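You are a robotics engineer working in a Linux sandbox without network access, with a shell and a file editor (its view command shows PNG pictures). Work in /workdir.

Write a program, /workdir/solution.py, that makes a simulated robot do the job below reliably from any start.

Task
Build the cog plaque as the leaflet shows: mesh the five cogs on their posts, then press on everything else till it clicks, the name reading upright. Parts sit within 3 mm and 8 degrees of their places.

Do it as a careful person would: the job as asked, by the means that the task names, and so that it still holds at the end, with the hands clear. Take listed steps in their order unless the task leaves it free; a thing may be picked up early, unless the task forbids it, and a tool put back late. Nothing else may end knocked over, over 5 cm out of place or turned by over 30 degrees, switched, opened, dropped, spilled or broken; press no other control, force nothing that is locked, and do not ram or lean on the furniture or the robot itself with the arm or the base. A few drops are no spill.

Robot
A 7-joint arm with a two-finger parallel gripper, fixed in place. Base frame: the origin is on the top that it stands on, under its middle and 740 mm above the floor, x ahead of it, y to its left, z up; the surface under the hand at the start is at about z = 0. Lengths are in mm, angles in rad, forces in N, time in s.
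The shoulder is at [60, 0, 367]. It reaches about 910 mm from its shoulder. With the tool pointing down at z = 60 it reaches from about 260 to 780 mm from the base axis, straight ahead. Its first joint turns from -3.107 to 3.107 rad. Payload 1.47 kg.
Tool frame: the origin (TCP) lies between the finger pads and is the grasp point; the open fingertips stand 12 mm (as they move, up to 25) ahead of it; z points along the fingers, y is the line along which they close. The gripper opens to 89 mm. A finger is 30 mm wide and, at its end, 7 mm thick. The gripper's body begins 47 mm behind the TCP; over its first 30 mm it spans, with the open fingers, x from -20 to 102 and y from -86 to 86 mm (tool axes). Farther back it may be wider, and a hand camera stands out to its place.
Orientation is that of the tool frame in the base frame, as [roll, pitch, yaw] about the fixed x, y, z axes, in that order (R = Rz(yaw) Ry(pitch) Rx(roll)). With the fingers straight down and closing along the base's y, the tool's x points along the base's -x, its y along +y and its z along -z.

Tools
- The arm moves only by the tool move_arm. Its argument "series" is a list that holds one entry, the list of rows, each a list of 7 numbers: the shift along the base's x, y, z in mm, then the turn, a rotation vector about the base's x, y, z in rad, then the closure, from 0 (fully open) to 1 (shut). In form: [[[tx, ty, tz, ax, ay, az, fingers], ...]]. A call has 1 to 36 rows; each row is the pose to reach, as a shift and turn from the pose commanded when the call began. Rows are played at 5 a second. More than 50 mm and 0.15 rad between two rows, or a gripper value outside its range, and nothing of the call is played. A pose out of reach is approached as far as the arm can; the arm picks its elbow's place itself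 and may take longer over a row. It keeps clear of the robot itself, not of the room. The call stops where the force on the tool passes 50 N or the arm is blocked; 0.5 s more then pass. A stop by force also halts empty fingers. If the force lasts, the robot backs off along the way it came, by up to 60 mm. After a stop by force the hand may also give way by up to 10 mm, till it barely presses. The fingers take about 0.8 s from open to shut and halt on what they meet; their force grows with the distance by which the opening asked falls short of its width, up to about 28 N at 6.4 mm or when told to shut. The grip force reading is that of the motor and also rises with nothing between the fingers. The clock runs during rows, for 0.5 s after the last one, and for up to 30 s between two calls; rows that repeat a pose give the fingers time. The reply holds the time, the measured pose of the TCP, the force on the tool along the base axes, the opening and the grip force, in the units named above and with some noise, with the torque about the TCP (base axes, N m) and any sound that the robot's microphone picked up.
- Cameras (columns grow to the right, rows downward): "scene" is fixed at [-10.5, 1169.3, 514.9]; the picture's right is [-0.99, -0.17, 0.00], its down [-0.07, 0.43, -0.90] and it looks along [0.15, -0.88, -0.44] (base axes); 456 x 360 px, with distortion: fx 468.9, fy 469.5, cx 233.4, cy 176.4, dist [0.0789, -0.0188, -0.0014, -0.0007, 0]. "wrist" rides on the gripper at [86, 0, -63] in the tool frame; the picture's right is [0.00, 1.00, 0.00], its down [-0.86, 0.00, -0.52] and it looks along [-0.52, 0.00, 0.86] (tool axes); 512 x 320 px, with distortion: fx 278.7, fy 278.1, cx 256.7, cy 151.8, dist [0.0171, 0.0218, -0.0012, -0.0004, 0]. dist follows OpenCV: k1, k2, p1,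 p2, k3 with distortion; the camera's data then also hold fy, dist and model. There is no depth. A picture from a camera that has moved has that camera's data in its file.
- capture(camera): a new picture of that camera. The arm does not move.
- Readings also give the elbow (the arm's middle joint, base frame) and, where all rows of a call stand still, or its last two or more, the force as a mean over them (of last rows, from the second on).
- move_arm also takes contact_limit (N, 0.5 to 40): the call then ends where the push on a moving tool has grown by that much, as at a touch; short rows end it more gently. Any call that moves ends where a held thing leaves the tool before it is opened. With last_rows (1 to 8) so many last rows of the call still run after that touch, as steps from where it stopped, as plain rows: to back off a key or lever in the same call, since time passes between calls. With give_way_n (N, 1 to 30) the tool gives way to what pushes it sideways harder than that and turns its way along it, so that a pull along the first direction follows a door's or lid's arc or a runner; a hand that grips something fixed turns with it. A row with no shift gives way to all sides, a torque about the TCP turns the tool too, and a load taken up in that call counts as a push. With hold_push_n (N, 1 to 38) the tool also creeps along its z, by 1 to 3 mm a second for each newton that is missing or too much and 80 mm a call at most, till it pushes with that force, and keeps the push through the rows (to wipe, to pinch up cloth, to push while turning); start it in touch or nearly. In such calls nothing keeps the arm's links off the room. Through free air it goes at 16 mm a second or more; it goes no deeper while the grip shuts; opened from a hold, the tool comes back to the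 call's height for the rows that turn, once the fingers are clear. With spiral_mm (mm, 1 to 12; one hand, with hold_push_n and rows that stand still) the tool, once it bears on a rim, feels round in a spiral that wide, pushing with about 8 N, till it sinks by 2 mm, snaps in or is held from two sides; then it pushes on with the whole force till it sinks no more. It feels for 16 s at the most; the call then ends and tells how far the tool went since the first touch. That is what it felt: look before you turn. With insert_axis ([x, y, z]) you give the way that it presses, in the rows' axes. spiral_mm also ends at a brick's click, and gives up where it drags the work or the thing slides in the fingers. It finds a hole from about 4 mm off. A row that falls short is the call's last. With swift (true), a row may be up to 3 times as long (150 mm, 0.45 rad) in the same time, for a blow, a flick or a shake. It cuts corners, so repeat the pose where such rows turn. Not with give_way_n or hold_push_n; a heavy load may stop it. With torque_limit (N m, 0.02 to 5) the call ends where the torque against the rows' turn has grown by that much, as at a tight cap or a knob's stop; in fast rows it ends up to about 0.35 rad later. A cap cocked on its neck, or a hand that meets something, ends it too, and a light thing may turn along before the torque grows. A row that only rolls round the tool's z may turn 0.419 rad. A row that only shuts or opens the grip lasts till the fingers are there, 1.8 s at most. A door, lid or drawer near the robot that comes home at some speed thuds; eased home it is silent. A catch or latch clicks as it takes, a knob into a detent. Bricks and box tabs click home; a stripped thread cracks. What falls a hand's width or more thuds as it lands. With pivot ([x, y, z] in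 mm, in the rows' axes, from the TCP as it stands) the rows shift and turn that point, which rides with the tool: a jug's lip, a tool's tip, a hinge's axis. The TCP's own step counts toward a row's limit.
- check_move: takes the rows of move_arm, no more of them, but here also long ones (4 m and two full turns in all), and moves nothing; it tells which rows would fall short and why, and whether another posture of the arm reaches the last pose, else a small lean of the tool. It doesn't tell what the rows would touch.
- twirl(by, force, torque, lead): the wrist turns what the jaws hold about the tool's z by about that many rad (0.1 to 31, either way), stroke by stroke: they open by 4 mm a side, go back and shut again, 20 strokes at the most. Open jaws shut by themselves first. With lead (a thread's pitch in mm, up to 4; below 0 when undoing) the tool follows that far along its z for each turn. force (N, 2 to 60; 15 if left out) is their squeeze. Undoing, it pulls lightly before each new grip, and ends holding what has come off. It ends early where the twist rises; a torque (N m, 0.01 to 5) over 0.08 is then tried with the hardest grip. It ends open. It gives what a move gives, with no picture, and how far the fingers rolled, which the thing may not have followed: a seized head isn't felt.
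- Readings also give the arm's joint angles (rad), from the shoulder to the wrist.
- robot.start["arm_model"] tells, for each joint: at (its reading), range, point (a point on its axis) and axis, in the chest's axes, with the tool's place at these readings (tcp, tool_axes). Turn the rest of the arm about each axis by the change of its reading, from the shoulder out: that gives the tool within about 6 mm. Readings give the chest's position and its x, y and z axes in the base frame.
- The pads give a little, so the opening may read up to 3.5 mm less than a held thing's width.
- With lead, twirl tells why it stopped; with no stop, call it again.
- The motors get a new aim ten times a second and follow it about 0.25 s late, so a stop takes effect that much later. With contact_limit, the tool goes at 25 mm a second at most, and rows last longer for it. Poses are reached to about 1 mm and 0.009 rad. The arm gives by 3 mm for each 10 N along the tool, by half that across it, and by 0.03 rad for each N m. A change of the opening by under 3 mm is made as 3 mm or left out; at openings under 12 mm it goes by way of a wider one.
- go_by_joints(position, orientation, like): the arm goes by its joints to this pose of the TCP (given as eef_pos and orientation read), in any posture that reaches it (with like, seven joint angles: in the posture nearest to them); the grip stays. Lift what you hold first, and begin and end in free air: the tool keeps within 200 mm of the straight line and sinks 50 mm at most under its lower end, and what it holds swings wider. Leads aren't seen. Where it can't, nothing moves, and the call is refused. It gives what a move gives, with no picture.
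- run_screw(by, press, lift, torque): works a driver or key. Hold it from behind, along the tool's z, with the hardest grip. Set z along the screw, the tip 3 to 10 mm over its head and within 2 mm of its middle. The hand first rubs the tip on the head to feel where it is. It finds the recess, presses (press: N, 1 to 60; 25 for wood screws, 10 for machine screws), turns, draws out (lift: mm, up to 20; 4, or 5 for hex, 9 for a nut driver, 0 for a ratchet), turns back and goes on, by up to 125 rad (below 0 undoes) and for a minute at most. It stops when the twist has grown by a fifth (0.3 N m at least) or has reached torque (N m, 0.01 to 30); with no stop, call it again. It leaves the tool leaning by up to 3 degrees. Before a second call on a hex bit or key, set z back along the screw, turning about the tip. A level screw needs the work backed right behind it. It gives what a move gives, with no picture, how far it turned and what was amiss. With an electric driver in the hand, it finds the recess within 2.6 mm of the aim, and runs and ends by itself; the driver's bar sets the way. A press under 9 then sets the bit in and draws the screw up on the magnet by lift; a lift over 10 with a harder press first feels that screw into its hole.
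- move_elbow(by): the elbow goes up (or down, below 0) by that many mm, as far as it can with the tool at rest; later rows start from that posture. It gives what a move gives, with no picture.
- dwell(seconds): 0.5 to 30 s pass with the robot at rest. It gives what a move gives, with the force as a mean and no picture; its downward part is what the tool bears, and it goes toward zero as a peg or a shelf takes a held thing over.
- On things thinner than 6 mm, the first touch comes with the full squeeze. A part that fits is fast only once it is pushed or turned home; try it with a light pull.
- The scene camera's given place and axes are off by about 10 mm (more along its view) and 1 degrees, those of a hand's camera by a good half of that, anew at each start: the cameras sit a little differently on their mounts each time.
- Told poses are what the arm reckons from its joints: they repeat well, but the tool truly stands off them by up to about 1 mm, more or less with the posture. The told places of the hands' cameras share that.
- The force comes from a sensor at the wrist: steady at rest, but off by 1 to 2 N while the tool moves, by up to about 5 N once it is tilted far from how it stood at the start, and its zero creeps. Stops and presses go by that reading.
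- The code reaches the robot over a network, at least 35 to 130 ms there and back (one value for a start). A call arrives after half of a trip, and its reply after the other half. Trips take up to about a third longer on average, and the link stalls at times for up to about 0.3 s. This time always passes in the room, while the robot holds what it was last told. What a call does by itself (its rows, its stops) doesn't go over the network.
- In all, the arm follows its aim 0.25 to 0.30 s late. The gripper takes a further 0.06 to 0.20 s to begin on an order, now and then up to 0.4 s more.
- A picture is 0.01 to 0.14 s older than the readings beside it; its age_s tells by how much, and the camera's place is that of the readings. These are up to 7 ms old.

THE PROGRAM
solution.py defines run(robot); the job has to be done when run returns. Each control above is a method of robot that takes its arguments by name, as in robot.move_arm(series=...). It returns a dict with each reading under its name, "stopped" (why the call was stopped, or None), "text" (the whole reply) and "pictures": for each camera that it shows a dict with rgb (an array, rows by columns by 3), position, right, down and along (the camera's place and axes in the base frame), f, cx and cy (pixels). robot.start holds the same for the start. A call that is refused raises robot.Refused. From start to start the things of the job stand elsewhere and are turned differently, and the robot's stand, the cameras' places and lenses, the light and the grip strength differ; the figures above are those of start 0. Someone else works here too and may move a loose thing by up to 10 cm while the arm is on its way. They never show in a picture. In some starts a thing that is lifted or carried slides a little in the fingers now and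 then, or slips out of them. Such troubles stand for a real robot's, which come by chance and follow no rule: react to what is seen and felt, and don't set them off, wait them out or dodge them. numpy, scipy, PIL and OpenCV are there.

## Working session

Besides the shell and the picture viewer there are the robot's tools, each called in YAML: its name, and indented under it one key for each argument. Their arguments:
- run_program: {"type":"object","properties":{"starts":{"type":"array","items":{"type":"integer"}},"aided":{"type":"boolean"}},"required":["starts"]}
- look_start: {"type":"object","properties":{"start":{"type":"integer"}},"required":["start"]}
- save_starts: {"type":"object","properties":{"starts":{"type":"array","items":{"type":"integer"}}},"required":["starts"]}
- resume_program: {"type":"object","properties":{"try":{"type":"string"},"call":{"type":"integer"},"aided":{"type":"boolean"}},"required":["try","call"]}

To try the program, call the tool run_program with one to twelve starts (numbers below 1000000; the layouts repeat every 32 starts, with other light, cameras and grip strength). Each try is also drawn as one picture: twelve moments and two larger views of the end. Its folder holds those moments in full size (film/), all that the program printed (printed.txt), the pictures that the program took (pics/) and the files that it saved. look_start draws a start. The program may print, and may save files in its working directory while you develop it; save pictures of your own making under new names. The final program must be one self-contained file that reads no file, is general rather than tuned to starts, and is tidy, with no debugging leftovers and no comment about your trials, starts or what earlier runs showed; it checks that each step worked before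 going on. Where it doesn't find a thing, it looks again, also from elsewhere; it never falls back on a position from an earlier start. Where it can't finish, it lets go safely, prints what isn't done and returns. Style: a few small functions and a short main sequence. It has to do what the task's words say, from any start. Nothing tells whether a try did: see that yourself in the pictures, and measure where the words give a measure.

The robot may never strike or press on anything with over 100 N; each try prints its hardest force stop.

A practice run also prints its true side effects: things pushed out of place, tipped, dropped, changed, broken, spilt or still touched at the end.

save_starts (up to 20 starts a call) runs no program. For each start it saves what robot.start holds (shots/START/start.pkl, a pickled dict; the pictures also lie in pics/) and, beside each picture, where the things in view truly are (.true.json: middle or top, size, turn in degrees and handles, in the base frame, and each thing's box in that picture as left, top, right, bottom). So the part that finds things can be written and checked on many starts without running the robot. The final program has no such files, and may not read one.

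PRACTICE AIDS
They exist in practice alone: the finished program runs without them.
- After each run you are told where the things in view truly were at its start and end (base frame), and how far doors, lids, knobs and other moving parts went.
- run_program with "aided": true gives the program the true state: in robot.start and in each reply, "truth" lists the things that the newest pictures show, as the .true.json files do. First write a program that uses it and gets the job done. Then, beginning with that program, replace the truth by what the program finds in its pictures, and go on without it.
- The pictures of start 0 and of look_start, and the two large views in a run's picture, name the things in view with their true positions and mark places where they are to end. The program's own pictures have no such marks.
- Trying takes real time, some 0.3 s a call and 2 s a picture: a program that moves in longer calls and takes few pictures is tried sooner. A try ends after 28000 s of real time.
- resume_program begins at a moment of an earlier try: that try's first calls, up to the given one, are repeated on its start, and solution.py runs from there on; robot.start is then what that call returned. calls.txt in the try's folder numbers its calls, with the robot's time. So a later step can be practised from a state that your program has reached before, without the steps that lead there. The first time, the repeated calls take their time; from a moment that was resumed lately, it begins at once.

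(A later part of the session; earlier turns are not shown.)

```bash
cd /workdir; cat src/45_parts.py src/50_arm.py src/60_cell.py
```

```text
# ---------------------------------------------------------------- the parts

class Shape:
    """A solid, given by rings from foot to top: (radius or radii round the axis, z, whether the next band is coloured)."""

    def __init__(self, rings, count=48):
        rows = []
        for (r0, z0, paint), (r1, z1, _) in zip(rings, rings[1:]):
            steps = max(1, int((z1 - z0) / 1.5))
            rows += [(r0 + (r1 - r0) * k / steps + np.zeros(count), z0 + (z1 - z0) * k / steps, paint) for k in range(steps)]
        self.radii = np.array([row[0] for row in rows] + [np.zeros(count)]) + 0.01
        self.levels = np.array([row[1] for row in rows] + [rings[-1][1]]) + np.arange(len(self.radii)) * 1e-4
        self.middle = Z * self.levels[-1] / 2
        grid = self.radii[..., None] * heading(np.arange(count) * 2 * np.pi / count) + self.levels[:, None, None] * Z
        self.points = grid.reshape(-1, 3)
        self.size = np.linalg.norm(self.points - self.middle, axis=1).max()
        foot = grid[np.argmax(self.radii[:, 0] * (self.levels < 0.1)), ::count // 48]
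        self.skin = np.vstack([self.points[::1 + count // 100], *(foot * share for share in np.linspace(0, 1, int(self.size)))])
        after = np.roll(grid, -1, 1)
        self.normals = unit(np.cross(after[1:] - grid[:-1], grid[1:] - after[:-1])).reshape(-1, 3)
        self.centres = ((grid[:-1] + grid[1:] + after[:-1] + after[1:]) / 4).reshape(-1, 3)
        self.paint = np.repeat([row[2] for row in rows], count)
        faces = np.arange(len(self.paint)).reshape(-1, count)
        self.starts = np.vstack([*grid[1:-1], *grid[:-1]])
        self.ends = np.vstack([*after[1:-1], *grid[1:]])
        self.faces = np.array([np.r_[faces[:-1].ravel(), np.roll(faces, 1, 1).ravel()], np.r_[faces[1:].ravel(), faces.ravel()]])
        a, b = self.faces
        self.sharp = (self.paint[a] != self.paint[b]) | ((self.normals[a] * self.normals[b]).sum(1) < 0.5) & (b - a == count)

    def contains(self, points):
        count = self.radii.shape[1]
        row = np.interp(points[..., 2], self.levels, np.arange(len(self.levels)))
        column = np.arctan2(points[..., 1], points[..., 0]) * count / (2 * np.pi) % count
        radius = ndimage.map_coordinates(np.c_[self.radii, self.radii[:, 0]], [row, column], order=1)
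        return np.hypot(points[..., 0], points[..., 1]) < radius - 0.02

    def edges(self, eye, spacing):
        """Evenly spread points on the edges seen from the eye; the way across each; the drop of colour that way;
        and whether the background lies there."""
        front = ((eye - self.centres) * self.normals).sum(1) > 0
        first, second = front[self.faces]
        chosen = np.flatnonzero((first != second) | self.sharp & first & second)
        lengths = np.cumsum(np.linalg.norm(np.cross(self.ends[chosen] - self.starts[chosen], unit(eye)), axis=1))
        share = np.interp(np.arange(spacing / 2, lengths[-1], spacing), np.r_[0, lengths], np.arange(len(chosen) + 1))
        chosen = chosen[share.astype(int)]
        along = self.ends[chosen] - self.starts[chosen]
        points = self.starts[chosen] + along * (share % 1)[:, None]
        a, b = self.faces[:, chosen]
        outline = front[a] != front[b]
        sight, out = unit(eye - points), unit(self.normals[a] + self.normals[b])
        across = unit(np.cross(along, sight))
        across *= np.sign((across * np.where(outline[:, None], out, self.centres[b] - self.centres[a])).sum(1))[:, None]
        depths = np.linspace(-1, 1, 32) * abs(np.linspace(-1, 1, 32)) * 1.6 * self.size
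        hits = self.contains((points + 0.5 * np.where(outline[:, None], across, out))[:, None] + sight[:, None] * depths[:, None])
        free = outline & ~hits.any(1)
        step = np.where(outline, self.paint[np.where(front[a], a, b)] * free, self.paint[a] - self.paint[b])
        seen = ~hits[:, depths > 0.7].any(1)
        return points[seen], across[seen], step[seen], free[seen]


@dataclass(eq=False)
class Kind:
    """A kind of part."""
    name: str
    shape: Shape
    colour: tuple
    least: float            # the agreement with a picture from which it counts as seen
    slices: list            # its bulk, as (radius or half sides, from z, to z)
    band: tuple             # where the pads hold it: (width, from z, to z)
    free: float             # how much of its foot the fingers must leave free
    rests: tuple = (0,)     # the tilts at which it can lie, in degrees
    count: int = 1
    teeth: int = 0
    post: tuple = None

    def blocks(self, T, margin=0.0):
        peg = [rod(T @ pose(X * CRANK), 2.5, 5, CRANK_TOP, margin)] if self is BRASS else []
        return peg + [Block(T, size, low, high, margin=margin) if np.ndim(size) else rod(T, size, low, high, margin)
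                      for size, low, high in self.slices]

    def balls(self):
        points = np.vstack([block.skin() for block in self.blocks(np.eye(4))])
        return np.c_[points, np.zeros(len(points))]


@dataclass(eq=False)
class Part:
    kind: Kind
    pose: np.ndarray
    setbacks: int = 0
    misses: tuple = ()      # the tool poses at which the fingers did not get round it

    @property
    def middle(self):
        return apply(self.pose, self.kind.shape.middle)

    def covers(self, point, margin):
        return min(block.distance(point) for block in self.kind.blocks(self.pose)) < margin


def cog(name, teeth, tip, post, colour, least=0.33):
    count = 24 * teeth
    off = abs(wrap(np.arange(count) * 2 * np.pi / count, 2 * np.pi / teeth))
    rim = np.interp(off, [0.5 / tip, 1.7 / (tip - 3), 2.2 / (tip - 6.3)], [tip, tip - 3, tip - 6.3])
    shape = Shape([(0, 0, 0), (3.1, 0, 1), (rim, 0, 1), (rim, 5, 1), (7.9, 5, 1), (7.9, 17, 1), (3.1, 17, 0), (0, 17, 0)], count)
    return Kind(name + " cog", shape, colour, least, [(tip, 0, 6), (8, 6, 17)], (16, 7, 17), 7.5, teeth=teeth, post=post)


def oblong(x, y, count=160):
    return 1 / abs(heading(np.arange(count) * 2 * np.pi / count)[:, :2] / (x, y)).max(1)


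# Colours: hue and its tolerance in degrees, and the least and the greatest depth of colour.
GOLD, COPPER, TEAL, GREY = (-71, 16, 0.55, 9), (-39, 15, 0.33, 9), (181, 30, 0.35, 9), None
PINK, RED, PURPLE = (3, 22, 0.24, 0.75), (1, 16, 0.6, 9), (55, 30, 0.16, 9)
BRASS = cog("brass", 22, 35.5, (-67.5, 8.5), GOLD)
COGS = [BRASS, cog("steel", 10, 17.5, (-24.6, 33), GREY), cog("copper", 17, 28, (6.8, 5), COPPER),
        cog("teal", 12, 20.5, (42.3, 31.8), TEAL), cog("iron", 15, 25, (77.6, 9.3), GREY, 0.25)]
KNOB = Kind("crank knob", Shape([(0, 0, 0), (3, 0, 1), (6, 0, 1), (6, 8, 1), (4.6, 12.5, 1), (4.6, 20, 1), (6.6, 26, 1),
                                 (6.6, 33.5, 1), (5, 36, 1), (0, 36, 1)]),
            RED, 0.45, [(6.5, 0, 36)], (13, 26, 34), 16, rests=(90, 0))
CAP = Kind("rose cap", Shape([(0, 0, 0), (3.5, 0, 1), (9.3, 0, 1), (9.3, 9, 1), (8, 9.3, 1), (8, 11.5, 1), (10.8, 13.5, 1),
                              (9.3, 16, 1), (5.5, 18.3, 1), (0, 19, 1)]),
           PINK, 0.42, [(9.5, 0, 12), (11.5, 12, 19)], (22, 10, 18), 4, rests=(0, 84, 180), count=5)
PIN = Kind("pearl pin", Shape([(0, 0, 1), (2.3, 0, 1), (2.3, 8, 1), (7.5, 8, 1), (7.5, 17.5, 1), (7.2, 17.5, 0), (6.5, 20.3, 0),
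                               (4.8, 22.4, 0), (2.5, 23.6, 0), (0, 24, 0)]),
           GOLD, 0.33, [(2.3, 0, 8), (7.5, 8, 24)], (15, 8, 17.5), 7, rests=(91, 121, 0, 180), count=4)
DIAL = Kind("dial", Shape([(0, 0, 0), (2.5, 0, 1), (17, 0, 1), (17, 10, 1), (15, 10, 0), (0, 10, 0)]),
            GOLD, 0.36, [(17, 0, 10)], (34, 2, 10), 2.5)
NAME = Kind("name plate", Shape([(0, 0, 1), (oblong(28, 12), 0, 1), (oblong(28, 12), 10, 1), (oblong(26.3, 10.4), 10, 0),
                                 (oblong(24.9, 9), 10, 1), (0, 10, 1)], 160),
            PURPLE, 0.3, [((28, 12), 0, 10)], (24, 2, 10), 2.5)
KINDS = [KNOB, CAP, NAME] + [COGS[k] for k in (3, 2, 0)] + [DIAL, PIN, COGS[4], COGS[1]]
COG_SEAT, CAP_SEAT, POST_TOP, PEG_TOP = 5.0, 22.0, 29.0, 6.0     # heights over the plaque
CRANK, CRANK_TOP, PIN_SHANK = 24.0, 13.0, 8.0
KNOB_ON_BRASS = pose([CRANK, 0, 6])
PEGS = [DIAL_AT, (-32, -56), (4, -56)]

# ---------------------------------------------------------------- the arm

FULL_GAP = 88.7
CAMERA = pose([86, 0, -63], Y * -0.544) @ pose(turn=Z * np.pi / 2)


def tip_reach(gap):
    """How far the fingertips stand ahead of the TCP."""
    return np.interp(gap, [0, 15, 24, 36, 53, 71, FULL_GAP], [24.8, 25.2, 25.0, 24.4, 22.4, 18.4, 12.2])


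def lattice(xs, ys, zs, radius):
    points = np.stack(np.meshgrid(xs, ys, zs), -1).reshape(-1, 3)
    return np.c_[points, np.full(len(points), radius)]


def hand_balls(gap):
    """The hand as balls (x, y, z, radius) in the tool's frame."""
    tip, side = tip_reach(gap), np.array([-1, 1])
    inner = gap / 2
    return np.vstack([
        lattice(np.linspace(-14, 14, 7), np.outer([inner + 1, inner + 6], side).ravel(), [tip - 1], 1),
        lattice(np.linspace(-11.5, 11.5, 5), side * (inner + 3.5), tip - np.array([5, 11]), 3.5),
        lattice(np.linspace(-12.5, 12.5, 6), side * (inner + 12), [tip - 10], 2),
        lattice([-8, 0, 8], side * (inner + 7), tip - np.array([16, 24, 32, 39]), 7),
        lattice([-7, 7], side * (inner + 9), [tip - 46], 11),
        lattice([-6, 6], side * (inner + 18), [tip - 60], 15),
        lattice([-6, 6], side * (inner + 27), [tip - 78], 17),
        lattice([-8, 8], [-36, -12, 12, 36], [-61], 16),
        lattice([-10, 10], [-28, 0, 28], [-88, -120], 28),
        lattice([-49], [-18, 0, 18], [-88, -106, -124], 9),
        lattice([48, 64, 78], [0], [0], 9) + np.array([[0, 0, -100, 0], [0, 0, -88, 0], [0, 0, -78, 0]]),
        lattice([90], [-5, 5], [-69], 23),
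        lattice([0], [0], [-160, -200, -245], 50)])


def finger_hulls(T, gap):
    """The fingers as sets of corner points, each the hull of some cross-sections (width, from y, to y, z)."""
    tip, inner = tip_reach(gap), gap / 2
    pieces = [[(14, inner, inner + 7, tip + 0.3), (15.5, inner, inner + 7.5, tip - 4), (15.5, inner, inner + 7.5, tip - 38)],
              [(14, inner + 4, inner + 10, tip - 16), (14, inner + 4, inner + 15, tip - 40), (14, inner + 2, inner + 15, tip - 50)],
              [(14, inner + 4, inner + 15, tip - 40), (18, 6, 40 + inner / 3, -62)]]
    return [apply(T, [[x, side * y, z] for wide, *ys, z in piece for x in (-wide, wide) for y in ys])
            for side in (-1, 1) for piece in pieces]


class Chain:
    """The arm's kinematics."""

    def __init__(self, start):
        model, chest = start["arm_model"], np.array(start["chest position"])
        self.rest = np.array(model["at"])
        self.limits = np.array(model["range"]).T + [[0.06], [-0.06]]
        self.points, self.axes = np.array(model["point"]) + chest, unit(np.array(model["axis"]))
        self.tool = pose(model["tcp"] + chest, Rotation.from_matrix(np.transpose(model["tool_axes"])).as_rotvec())
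        self.cross = np.cross(np.eye(3), self.axes[:, None])

    def forward(self, joints):
        """For rows of joint angles: the tool's poses, and the joints' points and axes."""
        angles = (np.atleast_2d(joints) - self.rest)[..., None, None]
        turns = np.eye(3) + np.sin(angles) * self.cross + (1 - np.cos(angles)) * (self.cross @ self.cross)
        T = np.tile(np.eye(4), (len(angles), 1, 1))
        points, axes = np.empty((2, len(angles), 7, 3))
        for j in range(7):
            points[:, j] = T[:, :3, :3] @ self.points[j] + T[:, :3, 3]
            axes[:, j] = T[:, :3, :3] @ self.axes[j]
            T[:, :3, :3] = T[:, :3, :3] @ turns[:, j]
            T[:, :3, 3] = points[:, j] - T[:, :3, :3] @ self.points[j]
        return T @ self.tool, points, axes

    def solve(self, target, seeds=None):
        """The elbow-up postures that reach a pose."""
        if seeds is None:
            out = target[:3, 3] - 200 * target[:3, 2] - self.points[0]
            if np.linalg.norm(out) > 740:
                return np.zeros((0, 7))
            seeds = [[np.arctan2(out[1], out[0]), 0.3, 0, 1.9, twist, bend, 0]
                     for twist, bend in ((0, 1), (1.4, 1), (-1.4, 1), (2.6, 0.7), (-2.6, 0.7), (0, -0.6), (2.6, -0.6), (-2.6, -0.6))]
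        joints = np.array(seeds, float).reshape(-1, 7)
        for _ in range(30):
            T, points, axes = self.forward(joints)
            error = np.c_[(target[:3, 3] - T[:, :3, 3]) / 300, turn_of(target @ inv(T))]
            if abs(error).max() < 3e-4:
                break
            J = np.concatenate([np.cross(axes, T[:, None, :3, 3] - points) / 300, axes], 2)
            J[:, 2] = 0
            step = (J @ np.linalg.solve(J.transpose(0, 2, 1) @ J + 5e-4 * np.eye(6), error[..., None]))[..., 0]
            joints += step / np.maximum(1, abs(step[:, :6]).max(1) / 0.5)[:, None]
            joints[:, :6] = np.clip(joints[:, :6], *self.limits[:, :6])
        joints[:, 6] = wrap(joints[:, 6])
        return joints[(abs(error).max(1) < 2e-3) & (abs(joints[:, 6]) < self.limits[1, 6])]

    def balls(self, joints):
        """For rows of joint angles: the forearm and the wrist as balls."""
        T, points, axes = self.forward(joints)
        wrist, ahead, across = points[:, 5], axes[:, 4], axes[:, 5]
        flange = T[:, :3, 3] - 245 * T[:, :3, 2]
        centres = ([wrist + across * k for k in (-35, 0, 35)] + [(wrist + flange) / 2]
                   + [wrist - ahead * k for k in (70, 140, 210, 280, 340)] + [points[:, 3]])
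        radii = [52, 52, 52, 52, 62, 62, 58, 58, 62, 70]
        return np.concatenate([np.stack(centres, 1), np.broadcast_to(np.c_[radii], (len(T), len(radii), 1))], 2)


class Arm:
    """The robot's controls, with the latest readings."""

    def __init__(self, robot):
        self.robot, self.chain = robot, Chain(robot.start)
        self.mount, self.closure, self.clicks = np.eye(4), 0.0, 0
        self.read(robot.start)

    def read(self, reply):
        self.pose = pose(reply["eef_pos"], Rotation.from_euler("xyz", reply["orientation"]).as_rotvec())
        self.joints = np.array(reply["joint angles"])
        self.gap = reply["finger_gap"]
        self.force = np.array(reply.get("mean force", reply["contact_force"]))
        heard = " ".join(line for line in reply["text"].split("\n") if line.startswith("heard"))
        self.clicks += ("snap" in heard or "click" in heard) - ("pop" in heard)
        self.reply = reply
        return reply["stopped"]

    def play(self, poses, **options):
        """Go through some poses, five a second. Returns why the move was stopped, or None."""
        rows = [[*map(float, np.r_[T[:3, 3] - self.pose[:3, 3], turn_of(T @ inv(self.pose))]), self.closure] for T in poses]
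        try:
            return self.read(self.robot.move_arm(series=[rows], **options))
        except self.robot.Refused as refusal:
            raise Trouble(f"a move was refused: {refusal}") from refusal

    def line(self, target, step=25, rest=0, **options):
        """Go straight to a pose."""
        at, turn = target[:3, 3], turn_of(target @ inv(self.pose))
        count = int(np.clip(np.ceil(max(np.linalg.norm(at - self.pose[:3, 3]) / step, np.linalg.norm(turn) / 0.13)), 1, 34))
        poses = [pose(place, turn * share) @ pose(turn=turn_of(self.pose))
                 for place, share in zip(np.linspace(self.pose[:3, 3], at, count + 1), np.linspace(0, 1, count + 1))]
        return self.play(poses[1:] + poses[-1:] * rest, **options)

    def swing(self, joints, target):
        """Go to a pose by the joints; where that is refused, take the same way in rows."""
        angles = Rotation.from_matrix(target[:3, :3]).as_euler("xyz")
        try:
            return self.read(self.robot.go_by_joints(position=target[:3, 3].tolist(), orientation=angles.tolist(),
                                                     like=joints.tolist()))
        except self.robot.Refused:
            log("refused", self.joints, joints)
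            poses = self.chain.forward(np.linspace(self.joints, joints, 300))[0]
            steps = np.maximum(np.linalg.norm(np.diff(poses[:, :3, 3], axis=0), axis=1) / 30,
                               np.linalg.norm(turn_of(poses[1:] @ inv(poses[:-1])), axis=1) / 0.11)
            rows = [*poses[1:][np.diff(np.r_[0, np.cumsum(steps)] // 1) > 0], target]
            return next(filter(None, (self.play(rows[k:k + 20]) for k in range(0, len(rows), 20))), None)

    def fingers(self, gap):
        self.closure = float(np.clip(1 - gap / FULL_GAP, 0, 1))
        self.line(self.pose)

    def shot(self):
        """A picture from the hand at rest. The camera's place is taken from the tool's, so that the two agree."""
        self.read(self.robot.dwell(seconds=0.5))
        picture = self.robot.capture(camera="wrist")["pictures"]["wrist"]
        return Shot({**picture, "position": apply(self.pose, CAMERA[:3, 3])}, self.mount)


# ---------------------------------------------------------------- moving about the workplace

YAWS = rad(np.arange(0, 360, 15))


class Cell:
    """The arm and what is known of the things around it."""

    def __init__(self, robot):
        self.arm = Arm(robot)
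        self.plaque = self.mat = self.sheet = None
        self.loose = []         # with poses in the base frame
        self.fitted = {}        # by (kind, place), with poses in the plaque's frame
        self.held = None        # with its pose in the tool's frame
        self.grip = None
        self.white = np.ones(3, np.float32)

    def lay_out(self, plaque):
        self.plaque, self.mat = plaque, shifted(plaque, -Z * PLAQUE_TOP)

    def screens(self):
        """The tall things that block the view."""
        wide = Block(sheet_pose(self.mat, 0, 150), np.add(SHEET_HALF, (100, 0)), -120, 0, margin=10)
        return STAND + [wide if self.sheet is None else Block(self.sheet, SHEET_HALF, -120, 0, margin=10)]

    def floor(self, rim=0.0):
        """The table, the mat with its rail, the plaque and the discs of the fitted cogs, each so much wider."""
        discs = [rod(part.pose, part.kind.slices[0][0] - 3, -COG_SEAT, 5) for part in self.placed() if part.kind.teeth]
        return [Block(self.mat, (2000, 2000), -100, 0), Block(self.mat, MAT_HALF, -10, MAT_TOP, rim),
                Block(self.mat @ pose(X * RAIL_AT), (13, 110), 0, RAIL_TOP, rim), Block(self.plaque, PLAQUE_HALF, -20, 0, rim), *discs]

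    def walls(self):
        """The tall things and the bounds of the work space."""
        return self.screens() + [Block(self.mat @ pose(Y * 845), (2000, 500), 0, 2000, margin=25),
                                 Block(self.mat @ pose(Y * 680), (2000, 500), 480, 2000),
                                 Block(self.mat @ pose(X * 1130), (500, 2000), 0, 2000)]

    def placed(self, but=None):
        """The fitted parts, with poses in the base frame."""
        return [Part(part.kind, self.plaque @ part.pose) for part in self.fitted.values() if part is not but]

    def posts(self):
        blocks = [rod(self.plaque @ pose([*kind.post, 0]), radius, 0, high, 0.5)
                  for kind in COGS for radius, high in ((7, COG_SEAT), (3, POST_TOP))]
        return blocks + [rod(self.plaque @ pose([*at, 0]), 2, 0, 7) for at in PEGS]

    def obstacles(self, but=None):
        fitted = [block for part in self.placed(but) for block in part.kind.blocks(part.pose, 0.7)]
        loose = [block for part in self.loose if part is not but for block in part.kind.blocks(part.pose, 2)]
        return self.floor(2.5) + self.walls() + self.posts() + fitted + loose

    def load(self):
        """The hand and what it holds, as balls."""
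        balls = hand_balls(self.arm.gap)
        return balls if self.held is None else np.vstack([balls, carried(self.held.pose, self.held.kind.balls())])

    def posture(self, poses, blocks, spare=0):
        """Joint angles for the first of some nearby poses, from which the arm follows them all with room to spare."""
        chain = self.arm.chain
        options = chain.solve(poses[0])
        for joints in sorted(options, key=self.strain):
            track = [joints]
            for T in poses[1:]:
                track += list(chain.solve(T, track[-1]))
            if len(track) == len(poses) and abs(np.diff(track + track[-1:], axis=0)).max() < 1.0:
                if clearance(chain.balls(track), blocks).min() > spare and clearance(chain.balls(track)[:, :4], STAND).min() > 10:
                    return joints
        return None

    def strain(self, joints):
        """How awkward a posture is, and how far off."""
        awkward = 4 * (joints[5] < 0) + 8 * max(0.25 - abs(joints[5]), 0) + max(abs(joints[4]) - 1.5, 0)
        return awkward + 0.3 * abs(joints - self.arm.joints).sum()

    def waypoints(self, start, goal):
        """Postures above the start, high over the mat, and above the goal."""
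        chain = self.arm.chain

        def raised(joints):
            T = chain.forward(joints)[0][0]
            out, (right, ahead) = unit((T[:3, 3] - chain.points[0]) * [1, 1, 0]), self.mat[:3, :2].T
            steps = [Z * 50, Z * 120, Z * 200, Z * 60 - out * 50, Z * 120 - out * 80, Z * 120 + out * 80, Z * 200 + out * 100,
                     Z * 15 - ahead * 70, Z * 70 - ahead * 130, Z * 40 + ahead * 80, Z * 40 + right * 60, Z * 40 - right * 60]
            return [tuple(q) for step in steps for q in chain.solve(shifted(T, step), joints)]

        over = [(*q[:6], roll) for x in (-150, 150) for q in chain.solve(hand_pose(apply(self.mat, [x, -40, 230]), 0))[:1]
                for roll in np.linspace(start[6], goal[6], 3)]
        return raised(start), over, raised(goal)

    def route(self, goal):
        """The quickest postures that lead to the goal with room all the way, but for what its two ends lack."""
        chain, blocks, load, start = self.arm.chain, self.obstacles(), self.load(), self.arm.joints
        things = [block for block in blocks if block is not COLUMN]
        wanted = np.c_[[22] * len(blocks) + [6] * len(things)]

        def room_along(track):
            poses = chain.forward(track)[0]
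            return poses[:, :3, 3], np.vstack([rooms(carried(poses, load), blocks), rooms(chain.balls(track), things)])

        @cache
        def leeway(a, b):
            """The least share of the wanted room between two postures: beyond the very ends, and beyond what these lack."""
            places, room = room_along(np.linspace(a, b, int(abs(np.subtract(b, a)).max() / 0.04) + 3))
            away = np.linalg.norm(places[:, None] - ends, axis=2)
            return [np.where(room > (tight[:, None] + gain * away - 1.5).min(2), 1, room / wanted).min() for gain in (0.1, 0)]

        ends, tight = room_along([start, goal])
        if leeway(tuple(start), tuple(goal))[0] >= 1:
            return [goal]
        ways = [[tuple(start), *filter(None, stops), tuple(goal)]
                for stops in product(*([()] + some for some in self.waypoints(start, goal)))]
        ways.sort(key=lambda way: (abs(np.diff(way, axis=0)).max(1) + 0.8).sum())
        for (measure, least), way in product(((0, 1), (0, 0.4), (1, 0.25)), ways):
            if all(leeway(a, b)[measure] >= least for a, b in zip(way, way[1:])):
                return np.array(way[1:])
        raise Trouble("there is no free way")

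    def travel(self, target, goal):
        """Bring the hand to a pose, in the given posture."""
        arm, start = self.arm, self.arm.joints
        for stop in self.route(goal):
            for joints in np.linspace(start, stop, int(abs(stop - start)[:6].max() / 1.3) + 2)[1:]:
                stopped = arm.swing(joints, target if np.allclose(joints, goal) else arm.chain.forward(joints)[0][0])
                if stopped:
                    raise Trouble(f"the move was stopped: {stopped}")
            start = stop

    def photo(self, masked=True):
        """A picture from the hand, in balanced colours and with the fingers and the tall things marked as hidden."""
        shot = self.arm.shot()
        shot.rgb *= self.white
        hide(shot, finger_hulls(self.arm.pose, self.arm.gap))
        if masked:
            hide(shot, [block.skin() for block in self.screens()], 3)
        return shot

    def look(self, point, distance, yaw=None, slant=0.0, aside=0.0, masked=True):
        """A picture of a point: from about this far, with the camera's side facing about this way, slant off the plumb."""
        yaw = yaw_of(self.arm.pose) if yaw is None else yaw
        wishes = sorted((abs(turn) + 2.5 * abs(lean - slant) + farther / 80, turn, lean, farther)
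                        for turn in wrap(YAWS) for lean in slant + rad([0, 16, -14, 32]) for farther in (0, 50, -40)
                        if farther >= 0 or distance > 250)
        blocks, load = self.obstacles(), self.load()
        for _, turn, lean, farther in wishes:
            T = hand_pose((0, 0, 0), yaw + turn, 0.544 - lean)
            eye = apply(T @ CAMERA, [0, 0, 0])
            T = shifted(T, point - apply(T @ CAMERA, [aside, -0.08 * distance, distance + farther]))
            sight = np.c_[np.linspace(point + Z * 25, eye + T[:3, 3], 12), np.zeros(12)]
            if clearance(carried(T, load), blocks) < 15 or clearance(sight, self.screens()) < -3:
                continue
            joints = self.posture([T], blocks, 8)
            if joints is not None:
                try:
                    self.travel(T, joints)
                except Trouble:
                    continue
                return self.photo(masked)
        raise Trouble("there is no place to look from")
```

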